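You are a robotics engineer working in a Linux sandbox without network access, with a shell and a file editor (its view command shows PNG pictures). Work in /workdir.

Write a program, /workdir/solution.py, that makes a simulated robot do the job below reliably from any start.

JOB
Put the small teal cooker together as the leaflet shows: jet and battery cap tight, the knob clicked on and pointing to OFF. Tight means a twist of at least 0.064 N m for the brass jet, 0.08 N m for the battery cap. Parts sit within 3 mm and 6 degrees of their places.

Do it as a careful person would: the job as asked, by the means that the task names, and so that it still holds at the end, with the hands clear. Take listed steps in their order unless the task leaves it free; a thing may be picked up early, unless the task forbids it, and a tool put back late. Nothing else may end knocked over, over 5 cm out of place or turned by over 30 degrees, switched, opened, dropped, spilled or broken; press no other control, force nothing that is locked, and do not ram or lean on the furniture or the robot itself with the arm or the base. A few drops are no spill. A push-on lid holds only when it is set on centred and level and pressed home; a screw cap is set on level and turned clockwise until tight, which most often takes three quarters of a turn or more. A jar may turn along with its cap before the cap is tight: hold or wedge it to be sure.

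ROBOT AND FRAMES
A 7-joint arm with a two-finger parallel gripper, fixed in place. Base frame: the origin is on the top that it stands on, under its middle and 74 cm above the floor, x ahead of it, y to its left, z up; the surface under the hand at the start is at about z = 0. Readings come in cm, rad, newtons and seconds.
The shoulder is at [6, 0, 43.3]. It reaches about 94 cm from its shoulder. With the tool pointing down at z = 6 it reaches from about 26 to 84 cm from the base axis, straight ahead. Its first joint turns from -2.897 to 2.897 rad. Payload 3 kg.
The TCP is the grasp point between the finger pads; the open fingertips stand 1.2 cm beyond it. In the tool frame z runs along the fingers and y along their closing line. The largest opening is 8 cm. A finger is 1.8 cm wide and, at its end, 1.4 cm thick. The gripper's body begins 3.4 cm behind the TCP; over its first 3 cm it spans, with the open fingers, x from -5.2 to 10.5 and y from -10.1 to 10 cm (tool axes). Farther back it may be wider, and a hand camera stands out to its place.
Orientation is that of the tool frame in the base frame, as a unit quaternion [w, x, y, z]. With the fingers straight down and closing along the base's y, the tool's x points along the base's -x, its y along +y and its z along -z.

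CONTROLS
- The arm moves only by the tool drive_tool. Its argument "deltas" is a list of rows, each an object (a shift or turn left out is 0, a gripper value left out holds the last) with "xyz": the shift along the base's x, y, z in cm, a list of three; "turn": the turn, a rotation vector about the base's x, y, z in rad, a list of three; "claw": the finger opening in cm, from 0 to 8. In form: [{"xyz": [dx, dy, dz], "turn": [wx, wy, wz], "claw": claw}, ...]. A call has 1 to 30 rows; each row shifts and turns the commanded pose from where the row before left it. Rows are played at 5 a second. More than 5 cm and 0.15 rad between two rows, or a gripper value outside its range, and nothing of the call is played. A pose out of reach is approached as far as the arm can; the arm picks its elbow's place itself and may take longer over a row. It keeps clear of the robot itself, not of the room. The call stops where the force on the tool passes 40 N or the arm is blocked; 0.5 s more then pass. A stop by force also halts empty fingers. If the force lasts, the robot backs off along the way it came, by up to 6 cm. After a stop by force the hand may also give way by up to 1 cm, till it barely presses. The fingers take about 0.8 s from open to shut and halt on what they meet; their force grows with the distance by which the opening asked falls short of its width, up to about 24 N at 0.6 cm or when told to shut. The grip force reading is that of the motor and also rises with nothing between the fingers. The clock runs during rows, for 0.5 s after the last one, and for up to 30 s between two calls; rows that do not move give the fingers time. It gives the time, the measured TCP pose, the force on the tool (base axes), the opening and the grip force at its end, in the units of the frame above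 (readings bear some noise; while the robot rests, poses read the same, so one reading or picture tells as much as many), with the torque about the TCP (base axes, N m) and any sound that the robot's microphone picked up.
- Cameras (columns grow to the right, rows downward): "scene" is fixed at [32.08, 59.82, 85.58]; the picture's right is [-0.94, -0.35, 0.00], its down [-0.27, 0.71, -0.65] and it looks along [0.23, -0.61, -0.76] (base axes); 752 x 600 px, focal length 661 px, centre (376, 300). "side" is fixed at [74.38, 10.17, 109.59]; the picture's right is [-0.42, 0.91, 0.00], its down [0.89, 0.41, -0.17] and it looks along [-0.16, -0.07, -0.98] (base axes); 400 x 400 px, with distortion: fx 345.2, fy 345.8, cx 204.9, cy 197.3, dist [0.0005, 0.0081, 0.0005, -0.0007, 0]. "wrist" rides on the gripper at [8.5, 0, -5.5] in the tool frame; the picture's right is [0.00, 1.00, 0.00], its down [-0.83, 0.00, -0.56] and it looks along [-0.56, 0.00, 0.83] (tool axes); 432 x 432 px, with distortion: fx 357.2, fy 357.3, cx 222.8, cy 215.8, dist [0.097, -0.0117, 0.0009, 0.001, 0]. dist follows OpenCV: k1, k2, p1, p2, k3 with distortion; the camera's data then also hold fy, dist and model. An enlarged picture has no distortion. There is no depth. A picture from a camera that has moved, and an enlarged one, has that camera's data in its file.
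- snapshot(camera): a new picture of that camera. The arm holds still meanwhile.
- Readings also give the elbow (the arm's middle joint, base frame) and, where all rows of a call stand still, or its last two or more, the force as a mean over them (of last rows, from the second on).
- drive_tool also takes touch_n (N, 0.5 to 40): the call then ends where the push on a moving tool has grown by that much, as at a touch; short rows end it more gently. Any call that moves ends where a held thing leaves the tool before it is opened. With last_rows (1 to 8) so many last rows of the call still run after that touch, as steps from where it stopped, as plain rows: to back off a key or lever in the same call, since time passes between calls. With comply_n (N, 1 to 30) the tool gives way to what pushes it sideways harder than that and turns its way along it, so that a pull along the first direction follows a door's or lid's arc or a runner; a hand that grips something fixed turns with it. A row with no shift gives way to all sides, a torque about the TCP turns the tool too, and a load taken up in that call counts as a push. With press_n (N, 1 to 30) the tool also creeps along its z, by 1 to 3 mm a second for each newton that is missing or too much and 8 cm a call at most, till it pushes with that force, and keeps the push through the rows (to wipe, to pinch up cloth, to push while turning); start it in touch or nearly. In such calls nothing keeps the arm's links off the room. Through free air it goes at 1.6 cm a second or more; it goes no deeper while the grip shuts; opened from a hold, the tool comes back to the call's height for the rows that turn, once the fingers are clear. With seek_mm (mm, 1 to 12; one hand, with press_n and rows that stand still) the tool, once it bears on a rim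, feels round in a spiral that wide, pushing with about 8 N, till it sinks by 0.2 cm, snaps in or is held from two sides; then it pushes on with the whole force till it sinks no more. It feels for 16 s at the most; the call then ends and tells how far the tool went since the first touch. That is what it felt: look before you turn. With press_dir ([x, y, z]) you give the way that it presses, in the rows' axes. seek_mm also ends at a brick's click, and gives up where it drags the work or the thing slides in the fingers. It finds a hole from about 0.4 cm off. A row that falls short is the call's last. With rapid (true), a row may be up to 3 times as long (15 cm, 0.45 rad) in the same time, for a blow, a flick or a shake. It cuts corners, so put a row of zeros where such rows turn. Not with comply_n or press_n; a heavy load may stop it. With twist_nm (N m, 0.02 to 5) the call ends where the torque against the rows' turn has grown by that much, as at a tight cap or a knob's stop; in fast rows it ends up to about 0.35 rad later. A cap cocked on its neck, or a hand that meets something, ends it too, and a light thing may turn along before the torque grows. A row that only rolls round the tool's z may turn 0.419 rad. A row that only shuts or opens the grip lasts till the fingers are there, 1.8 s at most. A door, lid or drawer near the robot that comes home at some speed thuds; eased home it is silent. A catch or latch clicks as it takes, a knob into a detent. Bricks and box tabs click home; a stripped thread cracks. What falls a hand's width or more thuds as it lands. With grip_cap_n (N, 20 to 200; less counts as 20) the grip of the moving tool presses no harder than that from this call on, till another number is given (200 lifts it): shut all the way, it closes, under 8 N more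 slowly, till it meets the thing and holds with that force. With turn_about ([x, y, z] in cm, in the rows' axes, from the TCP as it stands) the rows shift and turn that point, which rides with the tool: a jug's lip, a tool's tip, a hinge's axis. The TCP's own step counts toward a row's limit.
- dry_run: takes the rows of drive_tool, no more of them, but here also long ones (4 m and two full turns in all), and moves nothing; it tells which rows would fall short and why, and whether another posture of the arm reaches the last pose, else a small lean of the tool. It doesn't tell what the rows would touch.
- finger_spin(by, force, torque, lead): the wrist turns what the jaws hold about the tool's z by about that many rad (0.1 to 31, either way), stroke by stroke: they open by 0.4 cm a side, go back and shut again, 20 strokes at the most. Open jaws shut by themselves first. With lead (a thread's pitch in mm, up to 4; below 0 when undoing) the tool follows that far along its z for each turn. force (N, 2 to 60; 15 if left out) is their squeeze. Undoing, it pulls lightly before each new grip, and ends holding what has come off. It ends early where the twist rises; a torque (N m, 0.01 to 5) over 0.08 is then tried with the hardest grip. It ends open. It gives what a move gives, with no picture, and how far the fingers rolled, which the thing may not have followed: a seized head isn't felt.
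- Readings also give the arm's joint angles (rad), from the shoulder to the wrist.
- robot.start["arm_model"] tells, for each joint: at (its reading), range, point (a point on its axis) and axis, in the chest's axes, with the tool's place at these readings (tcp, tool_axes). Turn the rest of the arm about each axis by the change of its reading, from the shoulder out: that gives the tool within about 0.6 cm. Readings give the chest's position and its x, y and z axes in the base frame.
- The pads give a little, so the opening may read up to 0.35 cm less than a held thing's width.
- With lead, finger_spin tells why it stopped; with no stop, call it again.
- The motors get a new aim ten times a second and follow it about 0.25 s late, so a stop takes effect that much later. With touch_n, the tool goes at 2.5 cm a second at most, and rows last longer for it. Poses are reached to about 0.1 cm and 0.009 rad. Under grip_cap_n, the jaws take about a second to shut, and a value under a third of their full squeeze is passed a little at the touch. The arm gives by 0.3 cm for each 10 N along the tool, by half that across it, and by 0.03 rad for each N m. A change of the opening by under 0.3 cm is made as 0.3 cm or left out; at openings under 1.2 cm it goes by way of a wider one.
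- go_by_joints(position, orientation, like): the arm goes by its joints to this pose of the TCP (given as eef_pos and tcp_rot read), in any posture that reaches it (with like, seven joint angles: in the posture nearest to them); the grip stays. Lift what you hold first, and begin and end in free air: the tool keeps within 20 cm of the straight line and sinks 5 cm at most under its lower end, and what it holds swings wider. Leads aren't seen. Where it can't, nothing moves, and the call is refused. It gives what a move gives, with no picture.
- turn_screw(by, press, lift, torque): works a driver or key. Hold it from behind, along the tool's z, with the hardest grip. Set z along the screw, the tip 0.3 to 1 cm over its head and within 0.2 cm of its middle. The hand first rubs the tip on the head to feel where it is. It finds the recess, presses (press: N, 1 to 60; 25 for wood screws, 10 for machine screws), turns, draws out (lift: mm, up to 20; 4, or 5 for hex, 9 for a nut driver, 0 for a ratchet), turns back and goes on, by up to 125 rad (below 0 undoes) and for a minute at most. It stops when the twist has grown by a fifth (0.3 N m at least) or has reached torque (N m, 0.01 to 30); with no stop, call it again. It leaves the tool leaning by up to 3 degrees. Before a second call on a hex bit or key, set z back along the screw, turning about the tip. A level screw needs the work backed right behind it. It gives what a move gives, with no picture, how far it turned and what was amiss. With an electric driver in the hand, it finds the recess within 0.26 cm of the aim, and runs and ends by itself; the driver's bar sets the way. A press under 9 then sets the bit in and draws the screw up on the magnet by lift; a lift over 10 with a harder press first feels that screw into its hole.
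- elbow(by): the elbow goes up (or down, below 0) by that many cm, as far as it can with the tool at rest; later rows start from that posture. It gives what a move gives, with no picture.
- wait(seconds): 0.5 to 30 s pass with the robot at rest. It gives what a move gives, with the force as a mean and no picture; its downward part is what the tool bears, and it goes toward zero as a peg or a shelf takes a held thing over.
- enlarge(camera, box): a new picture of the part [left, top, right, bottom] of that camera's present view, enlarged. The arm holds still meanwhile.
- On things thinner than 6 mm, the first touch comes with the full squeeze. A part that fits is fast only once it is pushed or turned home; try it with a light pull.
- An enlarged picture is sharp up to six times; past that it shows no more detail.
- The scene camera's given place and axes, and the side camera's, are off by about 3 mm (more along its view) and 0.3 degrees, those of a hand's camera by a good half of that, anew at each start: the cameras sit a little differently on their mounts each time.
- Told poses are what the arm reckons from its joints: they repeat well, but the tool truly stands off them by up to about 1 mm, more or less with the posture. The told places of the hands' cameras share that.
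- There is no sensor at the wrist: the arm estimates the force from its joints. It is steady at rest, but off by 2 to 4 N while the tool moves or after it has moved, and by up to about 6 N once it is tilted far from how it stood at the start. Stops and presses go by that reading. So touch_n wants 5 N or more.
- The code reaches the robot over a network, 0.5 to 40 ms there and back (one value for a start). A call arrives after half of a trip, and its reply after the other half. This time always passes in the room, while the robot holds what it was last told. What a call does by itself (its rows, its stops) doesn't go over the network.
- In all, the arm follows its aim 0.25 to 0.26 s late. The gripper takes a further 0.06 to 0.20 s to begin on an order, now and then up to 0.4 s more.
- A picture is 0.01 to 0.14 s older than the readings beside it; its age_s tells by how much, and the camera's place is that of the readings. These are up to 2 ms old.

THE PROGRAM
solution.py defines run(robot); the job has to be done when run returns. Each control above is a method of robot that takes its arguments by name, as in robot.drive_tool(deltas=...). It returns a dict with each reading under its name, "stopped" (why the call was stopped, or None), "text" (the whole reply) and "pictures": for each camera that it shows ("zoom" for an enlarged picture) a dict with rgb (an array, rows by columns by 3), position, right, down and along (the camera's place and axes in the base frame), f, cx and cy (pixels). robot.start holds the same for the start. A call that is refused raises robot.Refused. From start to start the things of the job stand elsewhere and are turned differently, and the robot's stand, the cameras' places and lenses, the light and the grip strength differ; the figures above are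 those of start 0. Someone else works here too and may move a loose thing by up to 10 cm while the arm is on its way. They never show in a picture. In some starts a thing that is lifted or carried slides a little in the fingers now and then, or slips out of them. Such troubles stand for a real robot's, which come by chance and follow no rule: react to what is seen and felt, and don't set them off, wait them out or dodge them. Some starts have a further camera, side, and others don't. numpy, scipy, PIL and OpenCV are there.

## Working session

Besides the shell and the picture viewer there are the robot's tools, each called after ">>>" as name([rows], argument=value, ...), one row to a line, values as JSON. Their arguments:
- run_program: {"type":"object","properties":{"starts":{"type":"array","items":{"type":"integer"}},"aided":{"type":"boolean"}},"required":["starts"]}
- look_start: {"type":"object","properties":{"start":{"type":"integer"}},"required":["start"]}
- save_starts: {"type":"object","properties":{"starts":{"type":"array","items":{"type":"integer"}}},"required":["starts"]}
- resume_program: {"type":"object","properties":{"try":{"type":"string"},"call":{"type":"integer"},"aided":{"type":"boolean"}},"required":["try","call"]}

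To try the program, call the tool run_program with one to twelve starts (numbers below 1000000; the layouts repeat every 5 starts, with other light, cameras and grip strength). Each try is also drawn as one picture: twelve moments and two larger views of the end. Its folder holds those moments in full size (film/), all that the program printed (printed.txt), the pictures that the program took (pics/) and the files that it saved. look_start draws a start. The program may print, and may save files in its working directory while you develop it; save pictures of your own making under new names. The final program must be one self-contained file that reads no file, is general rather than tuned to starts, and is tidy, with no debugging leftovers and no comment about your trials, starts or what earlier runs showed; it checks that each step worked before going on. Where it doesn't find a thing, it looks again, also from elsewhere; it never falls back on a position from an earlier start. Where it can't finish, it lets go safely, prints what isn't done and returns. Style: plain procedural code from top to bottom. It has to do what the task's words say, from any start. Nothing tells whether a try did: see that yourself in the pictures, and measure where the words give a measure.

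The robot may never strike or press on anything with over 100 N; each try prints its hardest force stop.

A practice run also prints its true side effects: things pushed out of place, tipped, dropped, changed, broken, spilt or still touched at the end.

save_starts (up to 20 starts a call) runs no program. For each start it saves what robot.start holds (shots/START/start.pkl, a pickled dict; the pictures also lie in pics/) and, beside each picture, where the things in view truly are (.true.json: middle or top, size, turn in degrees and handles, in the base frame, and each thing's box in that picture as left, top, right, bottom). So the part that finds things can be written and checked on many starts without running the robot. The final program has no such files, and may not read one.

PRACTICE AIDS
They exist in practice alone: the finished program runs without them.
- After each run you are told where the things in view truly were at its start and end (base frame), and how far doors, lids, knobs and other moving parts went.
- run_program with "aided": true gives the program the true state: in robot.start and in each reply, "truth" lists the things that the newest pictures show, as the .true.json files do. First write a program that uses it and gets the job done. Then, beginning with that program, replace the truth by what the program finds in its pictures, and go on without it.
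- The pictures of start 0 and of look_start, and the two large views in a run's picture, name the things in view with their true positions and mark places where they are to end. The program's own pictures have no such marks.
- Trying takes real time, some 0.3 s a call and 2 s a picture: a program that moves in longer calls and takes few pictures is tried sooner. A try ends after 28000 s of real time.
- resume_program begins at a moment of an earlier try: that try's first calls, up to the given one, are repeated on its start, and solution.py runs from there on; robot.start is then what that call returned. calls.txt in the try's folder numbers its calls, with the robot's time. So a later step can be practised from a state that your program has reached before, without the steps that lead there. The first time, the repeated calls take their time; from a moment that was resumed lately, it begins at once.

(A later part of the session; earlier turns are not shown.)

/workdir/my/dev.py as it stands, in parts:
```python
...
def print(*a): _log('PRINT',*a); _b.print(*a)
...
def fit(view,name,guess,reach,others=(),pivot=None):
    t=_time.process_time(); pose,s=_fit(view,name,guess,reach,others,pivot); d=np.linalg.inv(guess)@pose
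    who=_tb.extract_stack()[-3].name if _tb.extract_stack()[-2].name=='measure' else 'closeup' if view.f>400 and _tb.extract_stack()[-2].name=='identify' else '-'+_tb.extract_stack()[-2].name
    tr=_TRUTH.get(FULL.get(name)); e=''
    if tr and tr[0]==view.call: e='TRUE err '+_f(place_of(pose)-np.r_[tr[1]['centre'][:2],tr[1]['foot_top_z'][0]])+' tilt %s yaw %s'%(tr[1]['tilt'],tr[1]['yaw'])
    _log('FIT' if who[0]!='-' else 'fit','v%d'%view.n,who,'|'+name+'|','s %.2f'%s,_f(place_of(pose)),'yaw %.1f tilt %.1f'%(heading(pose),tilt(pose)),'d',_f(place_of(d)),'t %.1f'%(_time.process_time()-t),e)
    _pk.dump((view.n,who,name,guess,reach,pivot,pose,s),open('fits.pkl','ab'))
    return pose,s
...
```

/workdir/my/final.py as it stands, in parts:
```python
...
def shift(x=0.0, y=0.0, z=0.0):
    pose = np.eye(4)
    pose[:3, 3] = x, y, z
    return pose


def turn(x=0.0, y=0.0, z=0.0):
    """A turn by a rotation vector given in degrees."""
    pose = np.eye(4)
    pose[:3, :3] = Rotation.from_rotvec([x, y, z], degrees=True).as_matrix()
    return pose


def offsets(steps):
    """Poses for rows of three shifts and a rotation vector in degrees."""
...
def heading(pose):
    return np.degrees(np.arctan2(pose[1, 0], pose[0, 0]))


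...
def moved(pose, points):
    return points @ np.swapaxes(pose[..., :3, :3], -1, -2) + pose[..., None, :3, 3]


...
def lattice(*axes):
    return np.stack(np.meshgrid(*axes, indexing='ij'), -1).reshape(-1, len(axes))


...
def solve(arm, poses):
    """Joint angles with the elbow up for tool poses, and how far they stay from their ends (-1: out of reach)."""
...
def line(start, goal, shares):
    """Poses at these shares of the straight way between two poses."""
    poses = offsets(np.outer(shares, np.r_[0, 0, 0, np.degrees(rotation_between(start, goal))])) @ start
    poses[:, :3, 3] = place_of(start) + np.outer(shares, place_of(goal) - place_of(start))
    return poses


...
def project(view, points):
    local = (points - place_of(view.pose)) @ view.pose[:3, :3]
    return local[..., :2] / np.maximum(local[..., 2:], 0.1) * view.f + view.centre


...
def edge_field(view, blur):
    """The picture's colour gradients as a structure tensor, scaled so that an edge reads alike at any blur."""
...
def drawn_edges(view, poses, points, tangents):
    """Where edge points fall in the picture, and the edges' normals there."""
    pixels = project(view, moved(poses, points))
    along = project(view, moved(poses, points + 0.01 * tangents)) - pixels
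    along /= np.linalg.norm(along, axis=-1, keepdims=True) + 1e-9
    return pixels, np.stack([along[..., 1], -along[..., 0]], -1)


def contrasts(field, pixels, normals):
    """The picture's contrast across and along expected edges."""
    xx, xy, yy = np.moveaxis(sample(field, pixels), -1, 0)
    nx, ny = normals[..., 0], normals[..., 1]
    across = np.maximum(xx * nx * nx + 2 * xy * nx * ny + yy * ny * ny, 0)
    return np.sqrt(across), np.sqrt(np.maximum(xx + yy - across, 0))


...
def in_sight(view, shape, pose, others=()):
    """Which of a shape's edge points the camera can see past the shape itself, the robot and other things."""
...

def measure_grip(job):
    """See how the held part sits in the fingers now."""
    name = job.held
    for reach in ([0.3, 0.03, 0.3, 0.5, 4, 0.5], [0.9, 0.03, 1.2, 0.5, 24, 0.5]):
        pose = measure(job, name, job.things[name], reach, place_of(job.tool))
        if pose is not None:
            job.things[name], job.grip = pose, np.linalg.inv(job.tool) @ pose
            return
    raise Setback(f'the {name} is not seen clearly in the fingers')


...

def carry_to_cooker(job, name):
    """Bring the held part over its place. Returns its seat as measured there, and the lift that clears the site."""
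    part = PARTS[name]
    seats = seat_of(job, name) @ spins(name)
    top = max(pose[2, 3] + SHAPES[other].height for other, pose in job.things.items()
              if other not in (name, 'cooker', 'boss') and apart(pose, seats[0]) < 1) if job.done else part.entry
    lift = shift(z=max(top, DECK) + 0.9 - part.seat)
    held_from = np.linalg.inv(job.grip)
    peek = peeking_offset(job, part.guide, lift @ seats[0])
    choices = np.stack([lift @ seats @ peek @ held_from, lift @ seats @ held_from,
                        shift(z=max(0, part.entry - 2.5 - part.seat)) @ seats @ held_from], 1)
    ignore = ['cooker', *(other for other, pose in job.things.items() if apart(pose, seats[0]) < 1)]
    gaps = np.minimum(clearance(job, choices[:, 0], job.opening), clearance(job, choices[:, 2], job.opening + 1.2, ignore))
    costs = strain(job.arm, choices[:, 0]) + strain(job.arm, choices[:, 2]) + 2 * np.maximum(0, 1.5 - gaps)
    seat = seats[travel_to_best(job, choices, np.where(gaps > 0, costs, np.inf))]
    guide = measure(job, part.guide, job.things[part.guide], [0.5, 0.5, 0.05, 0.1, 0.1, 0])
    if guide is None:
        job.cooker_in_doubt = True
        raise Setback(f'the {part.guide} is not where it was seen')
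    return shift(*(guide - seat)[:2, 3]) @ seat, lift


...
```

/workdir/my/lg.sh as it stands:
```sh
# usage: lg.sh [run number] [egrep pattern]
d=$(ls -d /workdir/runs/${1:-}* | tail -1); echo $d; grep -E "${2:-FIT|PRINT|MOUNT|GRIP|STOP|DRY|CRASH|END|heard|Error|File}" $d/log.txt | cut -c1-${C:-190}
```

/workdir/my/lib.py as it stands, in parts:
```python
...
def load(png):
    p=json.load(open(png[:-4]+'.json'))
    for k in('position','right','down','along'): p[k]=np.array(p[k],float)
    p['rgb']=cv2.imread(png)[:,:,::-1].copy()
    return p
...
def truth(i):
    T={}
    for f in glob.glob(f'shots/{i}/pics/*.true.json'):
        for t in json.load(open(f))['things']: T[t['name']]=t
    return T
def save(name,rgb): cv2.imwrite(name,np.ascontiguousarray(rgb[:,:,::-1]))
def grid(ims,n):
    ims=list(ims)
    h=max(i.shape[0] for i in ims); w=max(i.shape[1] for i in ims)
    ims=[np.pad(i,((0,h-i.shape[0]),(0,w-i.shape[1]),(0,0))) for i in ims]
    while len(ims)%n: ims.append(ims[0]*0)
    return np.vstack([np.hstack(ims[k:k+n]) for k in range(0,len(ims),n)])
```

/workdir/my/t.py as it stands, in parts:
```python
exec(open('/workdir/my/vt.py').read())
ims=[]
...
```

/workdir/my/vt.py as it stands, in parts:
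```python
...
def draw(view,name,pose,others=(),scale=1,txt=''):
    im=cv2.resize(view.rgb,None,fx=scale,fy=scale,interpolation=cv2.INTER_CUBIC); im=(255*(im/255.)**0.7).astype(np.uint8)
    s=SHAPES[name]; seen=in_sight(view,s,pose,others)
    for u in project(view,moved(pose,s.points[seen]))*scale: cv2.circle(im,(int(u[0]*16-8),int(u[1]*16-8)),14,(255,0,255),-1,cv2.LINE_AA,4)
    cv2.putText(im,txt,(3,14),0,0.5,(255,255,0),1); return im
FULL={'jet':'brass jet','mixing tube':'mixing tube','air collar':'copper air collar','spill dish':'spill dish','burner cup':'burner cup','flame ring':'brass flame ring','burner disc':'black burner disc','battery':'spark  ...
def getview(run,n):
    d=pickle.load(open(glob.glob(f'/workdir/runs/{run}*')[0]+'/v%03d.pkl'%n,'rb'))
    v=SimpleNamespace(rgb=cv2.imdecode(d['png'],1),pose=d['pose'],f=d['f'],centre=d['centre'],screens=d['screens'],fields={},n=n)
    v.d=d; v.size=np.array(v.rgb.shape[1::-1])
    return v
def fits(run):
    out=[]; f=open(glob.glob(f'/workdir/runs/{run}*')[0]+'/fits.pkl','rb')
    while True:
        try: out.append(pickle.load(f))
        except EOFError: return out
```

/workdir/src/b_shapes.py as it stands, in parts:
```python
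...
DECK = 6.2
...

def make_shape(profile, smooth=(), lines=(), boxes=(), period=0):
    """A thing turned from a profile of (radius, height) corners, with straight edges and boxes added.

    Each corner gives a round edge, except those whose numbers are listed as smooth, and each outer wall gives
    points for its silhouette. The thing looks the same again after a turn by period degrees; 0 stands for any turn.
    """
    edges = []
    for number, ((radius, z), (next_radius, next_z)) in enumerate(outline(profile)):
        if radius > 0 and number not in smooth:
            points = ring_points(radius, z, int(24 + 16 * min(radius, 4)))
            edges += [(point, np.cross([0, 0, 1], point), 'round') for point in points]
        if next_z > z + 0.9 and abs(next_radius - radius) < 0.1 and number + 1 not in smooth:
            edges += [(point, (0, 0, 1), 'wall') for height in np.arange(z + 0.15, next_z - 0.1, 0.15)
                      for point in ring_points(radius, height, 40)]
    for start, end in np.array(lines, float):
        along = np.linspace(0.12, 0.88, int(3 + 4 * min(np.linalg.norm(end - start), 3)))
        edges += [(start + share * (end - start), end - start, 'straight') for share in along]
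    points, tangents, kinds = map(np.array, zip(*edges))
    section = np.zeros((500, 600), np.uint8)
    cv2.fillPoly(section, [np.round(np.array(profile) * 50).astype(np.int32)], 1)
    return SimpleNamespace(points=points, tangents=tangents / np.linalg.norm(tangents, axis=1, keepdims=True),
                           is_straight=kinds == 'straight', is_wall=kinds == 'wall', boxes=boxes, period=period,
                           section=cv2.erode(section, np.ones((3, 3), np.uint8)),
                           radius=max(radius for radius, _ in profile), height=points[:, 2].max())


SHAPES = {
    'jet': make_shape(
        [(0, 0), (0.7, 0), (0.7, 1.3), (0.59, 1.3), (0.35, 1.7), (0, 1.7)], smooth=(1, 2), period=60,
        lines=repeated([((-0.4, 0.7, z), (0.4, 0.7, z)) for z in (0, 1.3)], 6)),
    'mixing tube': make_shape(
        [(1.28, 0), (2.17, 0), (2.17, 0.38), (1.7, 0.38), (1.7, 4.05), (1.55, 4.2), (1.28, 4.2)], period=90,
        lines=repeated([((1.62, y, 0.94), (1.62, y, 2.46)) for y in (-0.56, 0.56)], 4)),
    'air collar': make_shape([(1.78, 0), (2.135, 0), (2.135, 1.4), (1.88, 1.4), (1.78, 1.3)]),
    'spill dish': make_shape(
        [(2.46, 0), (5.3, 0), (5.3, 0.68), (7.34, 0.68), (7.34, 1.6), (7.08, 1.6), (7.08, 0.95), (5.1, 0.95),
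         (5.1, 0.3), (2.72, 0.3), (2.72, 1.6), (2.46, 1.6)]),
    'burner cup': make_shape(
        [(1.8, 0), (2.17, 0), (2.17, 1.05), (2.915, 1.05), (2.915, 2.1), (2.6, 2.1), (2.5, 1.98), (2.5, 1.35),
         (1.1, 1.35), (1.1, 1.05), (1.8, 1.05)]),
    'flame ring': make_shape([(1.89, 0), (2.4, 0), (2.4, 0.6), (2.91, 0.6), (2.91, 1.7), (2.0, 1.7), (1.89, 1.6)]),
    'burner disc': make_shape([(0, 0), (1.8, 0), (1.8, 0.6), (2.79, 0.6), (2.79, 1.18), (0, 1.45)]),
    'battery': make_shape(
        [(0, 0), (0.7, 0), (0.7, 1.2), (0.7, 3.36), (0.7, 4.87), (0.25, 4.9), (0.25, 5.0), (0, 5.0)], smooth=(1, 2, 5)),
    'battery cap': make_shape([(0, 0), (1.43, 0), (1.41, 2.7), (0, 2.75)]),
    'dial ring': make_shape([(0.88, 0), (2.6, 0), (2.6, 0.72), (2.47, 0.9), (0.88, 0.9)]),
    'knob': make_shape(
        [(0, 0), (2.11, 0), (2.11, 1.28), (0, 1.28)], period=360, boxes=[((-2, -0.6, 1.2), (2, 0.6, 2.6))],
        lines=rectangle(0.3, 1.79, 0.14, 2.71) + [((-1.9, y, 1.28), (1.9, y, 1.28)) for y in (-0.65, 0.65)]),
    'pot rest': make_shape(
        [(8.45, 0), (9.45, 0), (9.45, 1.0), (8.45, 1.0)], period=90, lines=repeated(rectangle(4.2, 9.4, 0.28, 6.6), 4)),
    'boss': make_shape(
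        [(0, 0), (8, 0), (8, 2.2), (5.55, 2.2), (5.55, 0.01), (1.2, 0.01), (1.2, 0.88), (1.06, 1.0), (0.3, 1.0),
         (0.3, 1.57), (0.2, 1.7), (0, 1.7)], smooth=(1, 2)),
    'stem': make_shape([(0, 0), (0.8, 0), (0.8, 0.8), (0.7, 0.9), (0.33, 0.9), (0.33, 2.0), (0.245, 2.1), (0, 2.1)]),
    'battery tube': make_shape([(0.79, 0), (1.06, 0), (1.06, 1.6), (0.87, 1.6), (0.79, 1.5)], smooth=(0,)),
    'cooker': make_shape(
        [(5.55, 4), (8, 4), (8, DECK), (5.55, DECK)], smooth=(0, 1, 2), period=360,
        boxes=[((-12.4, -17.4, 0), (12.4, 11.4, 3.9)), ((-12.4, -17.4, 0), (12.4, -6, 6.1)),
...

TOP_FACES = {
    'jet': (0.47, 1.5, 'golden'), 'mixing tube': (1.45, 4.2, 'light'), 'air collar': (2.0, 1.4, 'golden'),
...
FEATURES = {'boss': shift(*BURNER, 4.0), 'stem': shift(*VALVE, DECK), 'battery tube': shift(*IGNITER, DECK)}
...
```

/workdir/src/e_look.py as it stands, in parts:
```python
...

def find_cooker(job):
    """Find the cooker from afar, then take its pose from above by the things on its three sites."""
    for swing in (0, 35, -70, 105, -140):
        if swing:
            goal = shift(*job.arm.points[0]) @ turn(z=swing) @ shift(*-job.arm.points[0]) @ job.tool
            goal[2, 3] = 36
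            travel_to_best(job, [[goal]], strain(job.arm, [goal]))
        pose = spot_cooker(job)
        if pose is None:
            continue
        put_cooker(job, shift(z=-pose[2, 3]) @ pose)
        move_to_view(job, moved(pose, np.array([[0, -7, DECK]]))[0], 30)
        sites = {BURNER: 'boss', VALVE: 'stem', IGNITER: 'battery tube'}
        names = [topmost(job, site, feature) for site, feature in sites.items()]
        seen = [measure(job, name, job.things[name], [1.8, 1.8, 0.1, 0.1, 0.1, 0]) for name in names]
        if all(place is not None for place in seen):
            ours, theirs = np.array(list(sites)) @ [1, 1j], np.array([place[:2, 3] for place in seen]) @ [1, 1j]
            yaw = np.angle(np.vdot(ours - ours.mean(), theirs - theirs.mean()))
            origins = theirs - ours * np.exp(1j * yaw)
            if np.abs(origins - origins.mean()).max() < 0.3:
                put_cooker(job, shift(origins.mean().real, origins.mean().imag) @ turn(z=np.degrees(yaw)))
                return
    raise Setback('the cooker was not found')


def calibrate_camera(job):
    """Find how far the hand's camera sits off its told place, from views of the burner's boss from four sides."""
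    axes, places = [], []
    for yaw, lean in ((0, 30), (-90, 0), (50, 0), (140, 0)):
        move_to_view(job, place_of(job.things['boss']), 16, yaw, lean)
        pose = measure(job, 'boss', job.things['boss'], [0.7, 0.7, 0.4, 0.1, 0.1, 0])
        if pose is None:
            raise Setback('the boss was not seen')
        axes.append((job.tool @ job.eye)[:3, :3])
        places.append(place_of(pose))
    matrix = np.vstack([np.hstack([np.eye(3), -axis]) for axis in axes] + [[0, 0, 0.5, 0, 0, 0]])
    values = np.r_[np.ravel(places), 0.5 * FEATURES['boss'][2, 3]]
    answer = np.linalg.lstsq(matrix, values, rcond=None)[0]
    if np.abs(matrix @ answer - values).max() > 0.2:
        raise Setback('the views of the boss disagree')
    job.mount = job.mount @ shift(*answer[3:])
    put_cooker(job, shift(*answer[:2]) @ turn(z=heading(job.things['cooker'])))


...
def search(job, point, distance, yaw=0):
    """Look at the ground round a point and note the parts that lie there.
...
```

View /workdir/my/m.png

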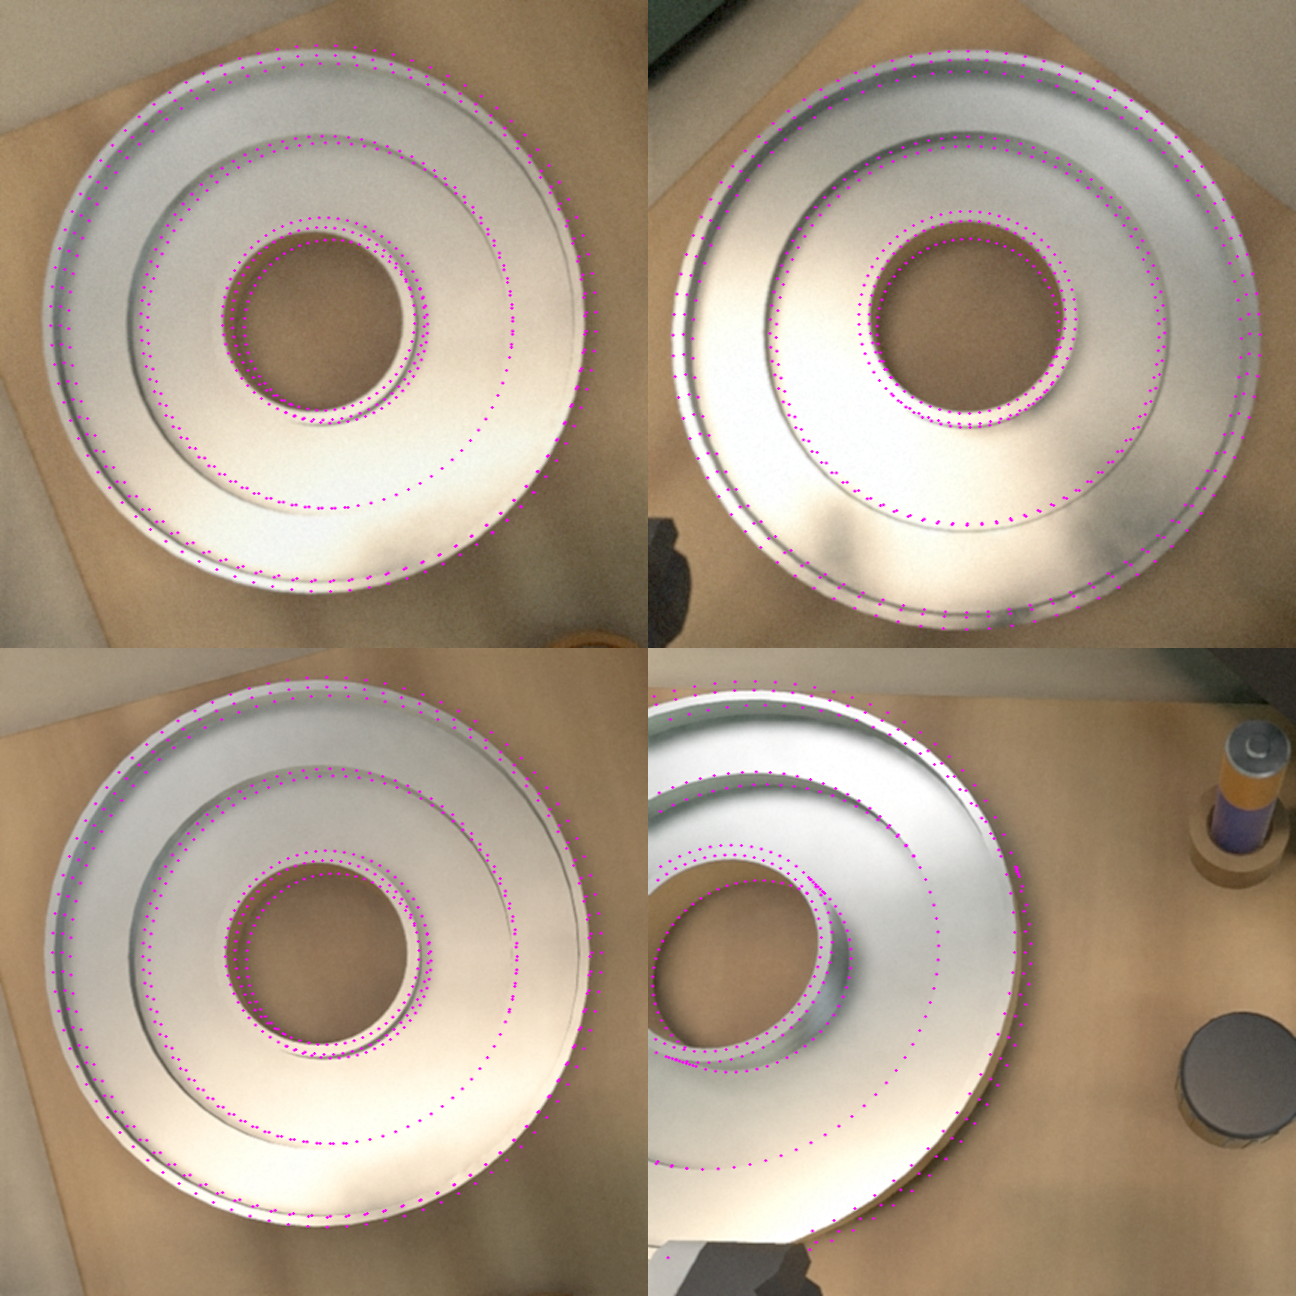

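```bash
cd /workdir && python3 - <<'EOF'
p='src/b_shapes.py'; s=open(p).read()
s=s.replace('''[(2.46, 0), (5.3, 0), (5.3, 0.68), (7.34, 0.68), (7.34, 1.6), (7.08, 1.6), (7.08, 0.95), (5.1, 0.95),
         (5.1, 0.3), (2.72, 0.3), (2.72, 1.6), (2.46, 1.6)]''','''[(2.46, 0), (5.5, 0), (5.5, 0.68), (7.3, 0.68), (7.3, 1.6), (7.05, 1.6), (7.05, 0.95), (5.3, 0.95),
         (5.3, 0.3), (2.72, 0.3), (2.72, 1.6), (2.46, 1.6)]''')
open(p,'w').write(s)
EOF
cat > my/ba.py <<'EOF'
exec(open('/workdir/my/vt.py').read())
import scipy.sparse as sp
runs=sys.argv[1:]
src=open('/workdir/src/b_shapes.py').read()
PROF={}
_ms=make_shape
def ms(profile,**k): s=_ms(profile,**k); s.profile=profile; s.kw=k; return s
ns=dict(globals()); ns['make_shape']=ms; exec(src[src.index('SHAPES = {'):src.index('TOP_FACES')],ns); SH=ns['SHAPES']
obs=[]; idx={}; x=[]; x0=[]; sig=[]
def par(key,val,s):
    if key not in idx: idx[key]=np.arange(len(x),len(x)+len(val)); x.extend(val); x0.extend(val); sig.extend(s)
    return idx[key]
for run in runs:
    F=fits(run); mount=None
    for f in F:
        n,who,name,guess,reach,pivot,pose,s=f
        if who[0]=='-' or s<0.35 or who in('measure_grip','inspect','carry_to_cooker') or name=='cooker': continue
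        v=getview(run,n)
        if v.d['held']: continue
        raw=v.d['tool']@np.linalg.inv(v.d['tool'])@v.pose
        obs.append(SimpleNamespace(run=run,v=v,name=name,pose=pose,who=who,n=n))
    import re
    m=re.search(r'MOUNT \[(.*?)\]',open(glob.glob(f'/workdir/runs/{run}*')[0]+'/log.txt').read()); M=np.array(m.group(1).split(),float)
    for o in obs:
        if o.run!=run: continue
        o.raw=o.v.pose if o.who in('find_cooker','calibrate_camera') else o.v.pose@shift(*-M)
        o.z=FEATURES[o.name][2,3] if o.name in FEATURES else 1.0
        same=[q for q in obs if q.run==run and q.name==o.name and (q.who not in('find_cooker','calibrate_camera') or o.name in FEATURES)]
        o.im=par(('m',run),[*M,0,0,0],[.3,.3,.5,.2,.2,.2])
        xy=np.median([q.pose[:2,3] for q in same],0)
        if o.name in FEATURES: xy=[q for q in obs if q.run==run and q.name not in FEATURES][0].v.d['things'][o.name][:2,3]
        o.ip=par(('p',run,o.name),xy,[1,1])
        o.iv=par(('v',run,o.n),[0,0,0],[.03,.03,.03]); o.ic=par(('c',o.name),np.ravel(SH[o.name].profile),np.ravel([[.08,.08 if z>0.02 else .002] for r,z in SH[o.name].profile]))
x=np.array(x,float); x0=x.copy(); sig=np.array(sig)
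for it,(blur,width) in enumerate([(2.5,9),(2.5,7),(2,5),(1.5,4),(1.2,3),(1.2,3),(1.2,2.5),(1.2,2.5)]):
    A=np.diag(1/sig**2); b=-(x-x0)/sig**2; used={}
    cur={n:_ms([tuple(c) for c in x[idx['c',n]].reshape(-1,2)],**SH[n].kw) for n in SH if ('c',n) in idx}
    for o in obs:
        prof=x[o.ic].reshape(-1,2); sm=SH[o.name].kw.get('smooth',())
        ks=[k for k in range(len(prof)) if SH[o.name].profile[k][0]>0 and k not in sm]
        a=np.linspace(0,2*np.pi,72,endpoint=False); K=np.repeat(ks,72); a=np.tile(a,len(ks)); T=np.c_[-np.sin(a),np.cos(a),0*a]
        ii=np.r_[o.im,o.ip,o.iv,o.ic]
        def model(p):
            o.v.pose=shift(*p[8:11])@o.raw@offsets(p[:6])[0]; pr=p[11:].reshape(-1,2)
            return shift(p[6],p[7],o.z),np.c_[pr[K,0]*np.cos(a),pr[K,0]*np.sin(a),pr[K,1]]
        pose,P=model(x[ii]); sh=SimpleNamespace(**{**vars(cur[o.name]),'points':P,'is_wall':np.zeros(len(P),bool)})
        seen=in_sight(o.v,sh,pose@turn(z=heading(o.pose)) if 0 else pose)
        px,nr=drawn_edges(o.v,pose,P,T); ac=np.linspace(-width,width,49)
        st,sw=contrasts(edge_field(o.v,blur),px[:,None]+ac[:,None]*nr[:,None],nr[:,None])
        pk=(st[:,1:-1]>st[:,:-2])&(st[:,1:-1]>=st[:,2:]); me=pk*(np.maximum(st-sw,0)/(st+.25))[:,1:-1]*np.exp(-.5*(ac[1:-1]/width)**2)
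        g=ac[1:-1][me.argmax(1)]; w=seen*me.max(1)**2/np.sqrt(1+(3*g/width)**2)/2
        J=[]
        for j in range(len(ii)):
            p=x[ii].copy(); p[j]+=1e-3; q,Q=model(p); J.append(((project(o.v,moved(q,Q))-px)*nr).sum(1)/1e-3)
        J=np.array(J).T*w[:,None]; A[np.ix_(ii,ii)]+=J.T@J; b[ii]+=J.T@(g*w)
        for k in ks: u=used.setdefault((o.name,k),[0,0]); u[0]+=seen[K==k].sum(); u[1]+=(seen*me.max(1))[K==k].sum()
    x=x+np.linalg.solve(A,b)
sd=np.sqrt(np.diag(np.linalg.inv(A)))
for run in runs: print(run,x[idx['m',run]],x0[idx['m',run]][:3])
for n in SH:
    if ('c',n) in idx:
        p=x[idx['c',n]].reshape(-1,2); e=sd[idx['c',n]].reshape(-1,2)
        print(n+':',' '.join('(%.2f,%.2f)->(%.2f,%.2f)[%.1f%s]'%(*SH[n].profile[k],*p[k],used[n,k][1]/max(used[n,k][0],1),'?' if e[k].max()>.03 else '') for k in range(len(p)) if (n,k) in used and used[n,k][0]>20))
for run in runs:
    T=truth(int(run.split('start')[1])%5); print(run,' '.join('%s%s'%(n.split()[-1],np.round(x[idx['p',run,n]]-T[FULL[n]]['centre'][:2],2)) for n in FULL if ('p',run,n) in idx))
    b,s,t=[x[idx['p',run,n]] for n in FEATURES]; print('   ',np.linalg.norm(s-t),np.linalg.norm(b-s),np.linalg.norm(b-t))
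EOF
time python3 my/ba.py 020_start1 020_start2 020_start3 020_start4
```

```text
020_start1 [-0.22 -0.12  0.17  0.05 -0.03  0.13] [-0.24 -0.12  0.23]
020_start2 [-0.1  -0.2   0.21 -0.15 -0.26  0.1 ] [-0.18 -0.15  0.26]
020_start3 [-0.07  0.07  0.66 -0.05 -0.19 -0.16] [-0.12  0.11  0.7 ]
020_start4 [ 0.15 -0.19 -0.34  0.12  0.1  -0.01] [ 0.17 -0.22 -0.23]
jet: (0.59,1.30)->(0.60,1.30)[0.8] (0.35,1.70)->(0.35,1.70)[0.8]
mixing tube: (1.28,0.00)->(1.30,0.00)[0.6] (2.17,0.00)->(2.07,0.00)[0.2?] (2.17,0.38)->(2.15,0.38)[0.8] (1.70,0.38)->(1.69,0.37)[0.6?] (1.70,4.05)->(1.70,4.03)[0.7] (1.55,4.20)->(1.55,4.18)[0.8] (1.28,4.20)->(1.27,4.19)[0.9]
air collar: (1.78,0.00)->(1.79,0.00)[0.6] (2.13,0.00)->(2.12,-0.00)[0.5] (2.13,1.40)->(2.12,1.39)[0.7] (1.88,1.40)->(1.87,1.39)[0.7] (1.78,1.30)->(1.78,1.28)[0.6]
spill dish: (2.46,0.00)->(2.52,0.00)[0.4] (7.30,0.68)->(7.25,0.68)[0.5?] (7.30,1.60)->(7.29,1.67)[0.7?] (7.05,1.60)->(7.05,1.60)[0.6?] (7.05,0.95)->(7.11,0.89)[0.5?] (5.30,0.95)->(5.25,0.96)[0.6?] (5.30,0.30)->(5.39,0.33)[0.5?] (2.72,0.30)->(2.73,0.31)[0.6?] (2.72,1.60)->(2.69,1.41)[0.4?] (2.46,1.60)->(2.42,1.68)[0.7?]
burner cup: (2.92,1.05)->(2.89,1.01)[0.6?] (2.92,2.10)->(2.91,2.06)[0.8] (2.60,2.10)->(2.60,2.07)[0.8] (2.50,1.98)->(2.48,1.95)[0.7] (2.50,1.35)->(2.48,1.33)[0.7?] (1.10,1.35)->(1.09,1.31)[0.9] (1.10,1.05)->(1.09,1.31)[0.9]
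flame ring: (1.89,0.00)->(1.90,0.00)[0.6] (2.91,0.60)->(2.89,0.58)[0.6?] (2.91,1.70)->(2.90,1.70)[0.7] (2.00,1.70)->(1.99,1.71)[0.8] (1.89,1.60)->(1.93,1.54)[0.7]
burner disc: (2.79,0.60)->(2.75,0.57)[0.4?] (2.79,1.18)->(2.79,1.17)[0.7?]
battery: (0.70,3.36)->(0.71,3.37)[0.7?] (0.70,4.87)->(0.70,4.83)[0.7?] (0.25,5.00)->(0.25,5.03)[0.5?]
battery cap: (1.43,0.00)->(1.44,-0.00)[0.6] (1.41,2.70)->(1.44,2.69)[0.7?]
dial ring: (0.88,0.00)->(0.90,0.00)[0.7] (2.60,0.00)->(2.60,-0.00)[0.4] (2.60,0.72)->(2.59,0.68)[0.6] (2.47,0.90)->(2.45,0.85)[0.7] (0.88,0.90)->(0.87,0.85)[0.8]
knob: (2.11,0.00)->(2.10,-0.00)[0.7] (2.11,1.28)->(2.10,1.24)[0.7]
pot rest: (8.45,0.00)->(8.54,0.00)[0.6] (9.45,0.00)->(9.40,0.00)[0.7] (9.45,1.00)->(9.40,1.02)[0.7?] (8.45,1.00)->(8.49,1.02)[0.6?]
boss: (5.55,2.20)->(5.58,2.21)[0.8] (5.55,0.01)->(5.59,0.01)[0.6] (1.20,0.01)->(1.15,0.01)[0.7] (1.20,0.88)->(1.07,0.64)[0.7?] (1.06,1.00)->(1.05,1.02)[0.8] (0.30,1.00)->(0.29,1.05)[0.5?] (0.30,1.57)->(0.30,1.88)[0.5] (0.20,1.70)->(0.30,1.90)[0.5]
stem: (0.80,0.00)->(0.80,-0.00)[0.7] (0.80,0.80)->(0.80,0.81)[0.8?] (0.70,0.90)->(0.70,0.93)[0.8?] (0.33,0.90)->(0.34,0.93)[0.8?] (0.33,2.00)->(0.34,1.97)[0.6?] (0.24,2.10)->(0.25,2.10)[0.9]
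battery tube: (1.06,0.00)->(1.05,0.00)[0.7] (1.06,1.60)->(1.05,1.61)[0.6?] (0.87,1.60)->(0.86,1.62)[0.6?] (0.79,1.50)->(0.81,1.45)[0.6?]
020_start1 jet[0.   0.02] tube[0.06 0.04] collar[0.02 0.05] dish[0.04 0.11] cup[0.07 0.07] ring[ 0.04 -0.01] disc[-0.03 -0.01] battery[0.04 0.07] cap[0.05 0.01] ring[-0.05  0.01] knob[-0.03  0.02] rest[-0.03 -0.01]
    13.99950891522336 15.460796356318372 15.449297816074736
020_start2 jet[-0.15 -0.03] tube[-0.1  -0.05] collar[-0.1 -0.1] dish[-0.1  -0.07] cup[-0.09 -0.04] ring[-0.04 -0.04] disc[-0.07 -0.13] battery[-0.19 -0.06] cap[-0.09 -0.06] ring[-0.13 -0.04] knob[-0.14 -0.05] rest[-0.14  0.02]
    13.966607914372265 15.486775349367093 15.449601516424739
020_start3 jet[ 0.03 -0.04] tube[ 0.04 -0.05] collar[ 0.14 -0.04] dish[-0.09  0.25] cup[0.11 0.05] ring[ 0.12 -0.05] disc[ 0.05 -0.02] battery[0.07 0.03] cap[0.1  0.02] ring[ 0.06 -0.09] knob[-0.01 -0.01] rest[ 0.05 -0.04]
    14.007772819976392 15.487015538208336 15.426189474214686
020_start4 jet[-0.01  0.04] tube[-0.05  0.05] collar[0.01 0.05] dish[-0.03  0.05] cup[-0.05  0.03] ring[-0.02 -0.03] disc[-0.   -0.05] battery[-0.06 -0.03] cap[-0.05 -0.03] ring[0.02 0.04] knob[0.05 0.05] rest[-0.04  0.02]
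    13.992941174869362 15.469667585766326 15.460116293882772
real	0m35.382s
user	0m48.524s
sys	0m1.873s
```

```bash
cd /workdir && cat >> my/ba.py <<'EOF'
pickle.dump([(o.run,o.n,o.name,shift(*x[o.iv])@o.raw@offsets(x[o.im])[0],shift(*x[o.ip],o.z)) for o in obs],open('/workdir/my/ba.pkl','wb'))
EOF
python3 my/ba.py 020_start1 020_start2 020_start3 020_start4 >/dev/null; cat > my/t.py <<'EOF'
exec(open('/workdir/my/vt.py').read())
B=pickle.load(open('my/ba.pkl','rb')); ims=[]
for run,n,name,cam,pose in B:
    if name=='boss' and n>5 and run in('020_start1','020_start2') and len(ims)<4 and n in (7,8):
        v=getview(run,n); v.pose=cam; u=project(v,pose[:3,3]+[0,0,.8]).astype(int)
        big=draw(v,'boss',pose,scale=4); ims.append(big[4*u[1]-165:4*u[1]+165,4*u[0]-165:4*u[0]+165])
top=grid(ims,4)
# (r,z) map for the dish
rs=np.arange(2,7.8,.0125*2); zs=np.arange(2.0,-.2,-.025); a=np.linspace(0,2*np.pi,90,endpoint=False); M=0;c=0
for run,n,name,cam,pose in B:
    if name=='spill dish' and run!='020_start3':
        v=getview(run,n); v.pose=cam; g=lattice(zs,rs,a); P=np.c_[g[:,1]*np.cos(g[:,2]),g[:,1]*np.sin(g[:,2]),g[:,0]]; T=np.c_[-np.sin(g[:,2]),np.cos(g[:,2]),0*g[:,0]]
        ac,al=contrasts(edge_field(v,1.0),*drawn_edges(v,pose,P,T)); M=M+((ac-al)/(ac+al+.6)).reshape(len(zs),len(rs),-1).mean(2); c+=1
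M=M/c; im=cv2.applyColorMap((255*np.clip(M/M.max(),0,1)).astype(np.uint8),cv2.COLORMAP_VIRIDIS)[:,:,::-1]; im=np.ascontiguousarray(cv2.resize(im,(1320,500),interpolation=cv2.INTER_CUBIC))
for r in np.arange(2,7.8,.5): xx=int((r-2)/.025*1320/len(rs)+2.8); cv2.line(im,(xx,490),(xx,499),(255,255,255)); cv2.putText(im,str(r),(xx,485),0,.4,(255,255,255))
for z in np.arange(0,2,.5): yy=int((2-z)/.025*500/len(zs)+2.8); cv2.line(im,(0,yy),(9,yy),(255,255,255)); cv2.putText(im,str(z),(10,yy),0,.4,(255,255,255))
pk=np.argwhere((M==maximum_filter(M,7))&(M>.15)); print(c,[(round(rs[j],2),round(zs[i],2),round(M[i,j],2)) for i,j in pk])
save('my/m.png',np.vstack([top,im]))
EOF
python3 my/t.py | sed 's/np\.[a-z0-9]*//g'
```

```text
6 [((2.72), (1.73), (0.33)), ((2.42), (1.7), (0.78)), ((7.27), (1.7), (0.69)), ((7.05), (1.6), (0.53)), ((6.97), (1.15), (0.38)), ((7.32), (1.08), (0.52)), ((5.25), (0.98), (0.51)), ((2.65), (0.93), (0.51)), ((2.35), (0.85), (0.41)), ((2.75), (0.58), (0.46)), ((5.17), (0.53), (0.35)), ((2.25), (0.25), (0.31)), ((2.52), (0.05), (0.37)), ((7.27), (0.05), (0.47)), ((2.6), (-0.17), (0.39)), ((5.3), (-0.17), (0.34))]
```

View /workdir/my/m.png

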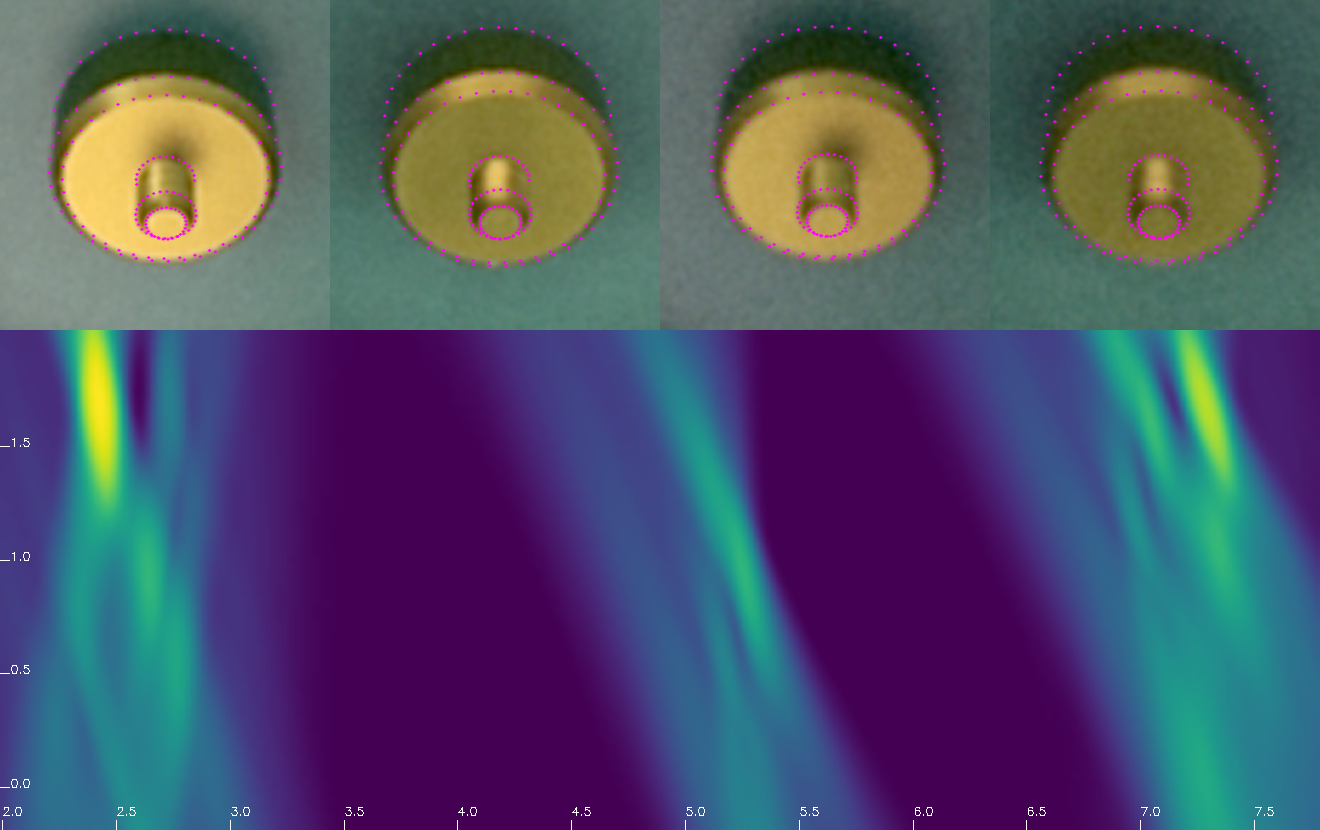

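```bash
cd /workdir && python3 - <<'EOF'
p='src/b_shapes.py'; s=open(p).read()
def rep(a,b):
    global s
    assert a in s,a
    s=s.replace(a,b)
rep('''[(2.46, 0), (5.5, 0), (5.5, 0.68), (7.3, 0.68), (7.3, 1.6), (7.05, 1.6), (7.05, 0.95), (5.3, 0.95),
         (5.3, 0.3), (2.72, 0.3), (2.72, 1.6), (2.46, 1.6)]''','''[(2.45, 0), (5.5, 0), (5.5, 0.68), (7.3, 0.68), (7.3, 1.6), (7.05, 1.6), (7.05, 0.95), (5.27, 0.95),
         (5.27, 0.3), (2.72, 0.3), (2.72, 1.6), (2.44, 1.6)], smooth=(6, 8, 9)''')
rep("[(1.28, 0), (2.17, 0), (2.17, 0.38), (1.7, 0.38), (1.7, 4.05), (1.55, 4.2), (1.28, 4.2)]","[(1.28, 0), (2.15, 0), (2.15, 0.39), (1.7, 0.39), (1.7, 4.04), (1.55, 4.2), (1.28, 4.2)]")
rep("(2.135, 0), (2.135, 1.4), (1.88, 1.4), (1.78, 1.3)","(2.12, 0), (2.12, 1.4), (1.87, 1.4), (1.78, 1.29)")
rep('''(2.17, 1.05), (2.915, 1.05), (2.915, 2.1), (2.6, 2.1), (2.5, 1.98), (2.5, 1.35),
         (1.1, 1.35), (1.1, 1.05), (1.8, 1.05)]''','''(2.17, 1.02), (2.9, 1.02), (2.9, 2.08), (2.6, 2.08), (2.48, 1.96), (2.48, 1.33),
         (1.09, 1.33), (1.09, 1.02), (1.8, 1.02)], smooth=(9,)''')
rep("[(1.89, 0), (2.4, 0), (2.4, 0.6), (2.91, 0.6), (2.91, 1.7), (2.0, 1.7), (1.89, 1.6)]","[(1.9, 0), (2.4, 0), (2.4, 0.6), (2.9, 0.6), (2.9, 1.7), (2.0, 1.7), (1.9, 1.58)]")
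rep("(0.7, 4.87), (0.25, 4.9)","(0.7, 4.85), (0.25, 4.85)")
rep("(1.43, 0), (1.41, 2.7)","(1.44, 0), (1.44, 2.7)")
rep("[(0.88, 0), (2.6, 0), (2.6, 0.72), (2.47, 0.9), (0.88, 0.9)]","[(0.88, 0), (2.6, 0), (2.6, 0.7), (2.45, 0.87), (0.88, 0.87)]")
rep("(2.11, 0), (2.11, 1.28), (0, 1.28)","(2.1, 0), (2.1, 1.25), (0, 1.25)")
rep("((-1.9, y, 1.28), (1.9, y, 1.28))","((-1.9, y, 1.25), (1.9, y, 1.25))")
rep("[(8.45, 0), (9.45, 0), (9.45, 1.0), (8.45, 1.0)]","[(8.5, 0), (9.4, 0), (9.4, 1.0), (8.5, 1.0)]")
rep("(5.55, 2.2), (5.55, 0.01), (1.2, 0.01), (1.2, 0.88), (1.06, 1.0)","(5.59, 2.2), (5.59, 0.01), (1.18, 0.01), (1.18, 0.86), (1.05, 1.0)")
rep("[(5.55, 4), (8, 4), (8, DECK), (5.55, DECK)]","[(5.59, 4), (8, 4), (8, DECK), (5.59, DECK)]")
rep("(0.33, 0.9), (0.33, 2.0), (0.245, 2.1)","(0.34, 0.9), (0.34, 1.98), (0.25, 2.1)")
rep("[(0.79, 0), (1.06, 0), (1.06, 1.6), (0.87, 1.6), (0.79, 1.5)]","[(0.79, 0), (1.05, 0), (1.05, 1.6), (0.86, 1.6), (0.79, 1.48)]")
open(p,'w').write(s)
EOF
python3 my/ba.py 020_start1 020_start2 020_start3 020_start4 | grep -E "^020|dish|boss" | cut -c1-420
cat > my/tf.py <<'EOF'
exec(open('/workdir/my/vt.py').read())
B=pickle.load(open('my/ba.pkl','rb')); rng=np.random.default_rng(0); R={}; t=time.time()
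for run,n,name,cam,pose in B:
    v=getview(run,n); v.pose=cam
    yaw=[heading(f[6]) for f in fits(run) if f[0]==n and f[2]==name][0]
    for zr in (.1,.6):
        g=pose@shift(*rng.uniform(-.5,.5,2),rng.uniform(-1,1)*zr*.7)@turn(z=yaw+rng.uniform(-5,5))
        p,s=fit(v,name,g,[.8,.8,zr,.1,.1,10*bool(SHAPES[name].period)]); d=p[:3,3]-pose[:3,3]
        R.setdefault((name,zr),[]).append([np.hypot(*d[:2]),d[2],s])
for name in SHAPES:
    if (name,.1) in R:
        a,b=np.array(R[name,.1]),np.array(R[name,.6])
        print('%-13s n %d | xy med %.2f max %.2f smin %.2f | free z: xy med %.2f max %.2f dz mean %.2f sd %.2f max %.2f'%(name,len(a),np.median(a[:,0]),a[:,0].max(),a[:,2].min(),np.median(b[:,0]),b[:,0].max(),b[:,1].mean(),b[:,1].std(),abs(b[:,1]).max()))
print(time.time()-t)
EOF
python3 my/tf.py
```

```text
020_start1 [-0.22 -0.12  0.16  0.05 -0.03  0.13] [-0.24 -0.12  0.23]
020_start2 [-0.1  -0.2   0.2  -0.15 -0.26  0.09] [-0.18 -0.15  0.26]
020_start3 [-0.07  0.07  0.65 -0.05 -0.19 -0.16] [-0.12  0.11  0.7 ]
020_start4 [ 0.15 -0.19 -0.34  0.11  0.1  -0.01] [ 0.17 -0.22 -0.23]
spill dish: (2.45,0.00)->(2.52,0.00)[0.4] (7.30,0.68)->(7.25,0.68)[0.6?] (7.30,1.60)->(7.29,1.66)[0.7?] (7.05,1.60)->(7.05,1.59)[0.6?] (5.27,0.95)->(5.25,0.94)[0.6?] (2.72,1.60)->(2.70,1.43)[0.4?] (2.44,1.60)->(2.43,1.67)[0.7?]
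boss: (5.59,2.20)->(5.58,2.21)[0.8] (5.59,0.01)->(5.59,0.01)[0.6] (1.18,0.01)->(1.15,0.01)[0.7] (1.18,0.86)->(1.07,0.64)[0.7?] (1.05,1.00)->(1.05,1.02)[0.8] (0.30,1.00)->(0.29,1.05)[0.5?] (0.30,1.57)->(0.30,1.88)[0.5] (0.20,1.70)->(0.30,1.90)[0.5]
020_start1 jet[0.   0.02] tube[0.06 0.04] collar[0.02 0.05] dish[0.03 0.11] cup[0.06 0.07] ring[ 0.04 -0.01] disc[-0.03 -0.01] battery[0.04 0.07] cap[0.05 0.01] ring[-0.04  0.  ] knob[-0.03  0.02] rest[-0.03 -0.01]
020_start2 jet[-0.16 -0.03] tube[-0.1  -0.05] collar[-0.1 -0.1] dish[-0.1  -0.08] cup[-0.1  -0.05] ring[-0.04 -0.03] disc[-0.07 -0.13] battery[-0.19 -0.06] cap[-0.09 -0.06] ring[-0.12 -0.04] knob[-0.14 -0.05] rest[-0.14  0.02]
020_start3 jet[ 0.02 -0.04] tube[ 0.04 -0.05] collar[ 0.14 -0.04] dish[-0.1   0.27] cup[0.11 0.04] ring[ 0.12 -0.05] disc[ 0.05 -0.02] battery[0.07 0.03] cap[0.1  0.02] ring[ 0.07 -0.09] knob[-0.01 -0.01] rest[ 0.05 -0.04]
020_start4 jet[-0.01  0.04] tube[-0.05  0.05] collar[0.01 0.05] dish[-0.04  0.04] cup[-0.05  0.02] ring[-0.02 -0.03] disc[-0.   -0.05] battery[-0.07 -0.03] cap[-0.05 -0.03] ring[0.03 0.03] knob[0.05 0.05] rest[-0.04  0.02]
jet           n 12 | xy med 0.02 max 0.04 smin 0.67 | free z: xy med 0.06 max 0.10 dz mean 0.14 sd 0.05 max 0.22
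mixing tube   n 12 | xy med 0.01 max 0.04 smin 0.63 | free z: xy med 0.01 max 0.02 dz mean 0.01 sd 0.02 max 0.04
air collar    n 12 | xy med 0.01 max 0.03 smin 0.49 | free z: xy med 0.01 max 0.03 dz mean 0.03 sd 0.01 max 0.05
spill dish    n 9 | xy med 0.01 max 0.25 smin 0.57 | free z: xy med 0.01 max 0.25 dz mean -0.01 sd 0.03 max 0.06
burner cup    n 7 | xy med 0.01 max 0.04 smin 0.67 | free z: xy med 0.00 max 0.02 dz mean -0.02 sd 0.02 max 0.04
flame ring    n 12 | xy med 0.02 max 0.04 smin 0.63 | free z: xy med 0.01 max 0.03 dz mean -0.02 sd 0.02 max 0.06
burner disc   n 6 | xy med 0.04 max 0.13 smin 0.59 | free z: xy med 0.07 max 0.24 dz mean -0.16 sd 0.09 max 0.32
battery       n 8 | xy med 0.05 max 0.08 smin 0.49 | free z: xy med 0.07 max 0.27 dz mean -0.00 sd 0.32 max 0.66
battery cap   n 8 | xy med 0.02 max 0.06 smin 0.59 | free z: xy med 0.02 max 0.14 dz mean 0.02 sd 0.30 max 0.66
dial ring     n 10 | xy med 0.02 max 0.08 smin 0.57 | free z: xy med 0.02 max 0.09 dz mean -0.05 sd 0.05 max 0.16
knob          n 12 | xy med 0.03 max 0.05 smin 0.59 | free z: xy med 0.02 max 0.08 dz mean -0.07 sd 0.04 max 0.18
pot rest      n 12 | xy med 0.02 max 0.04 smin 0.52 | free z: xy med 0.03 max 0.09 dz mean 0.05 sd 0.14 max 0.33
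boss          n 20 | xy med 0.01 max 0.03 smin 0.50 | free z: xy med 0.01 max 0.03 dz mean -0.01 sd 0.01 max 0.04
stem          n 4 | xy med 0.01 max 0.05 smin 0.72 | free z: xy med 0.04 max 0.05 dz mean -0.12 sd 0.01 max 0.13
battery tube  n 4 | xy med 0.03 max 0.04 smin 0.48 | free z: xy med 0.01 max 0.03 dz mean 0.06 sd 0.02 max 0.09
92.55434083938599
```

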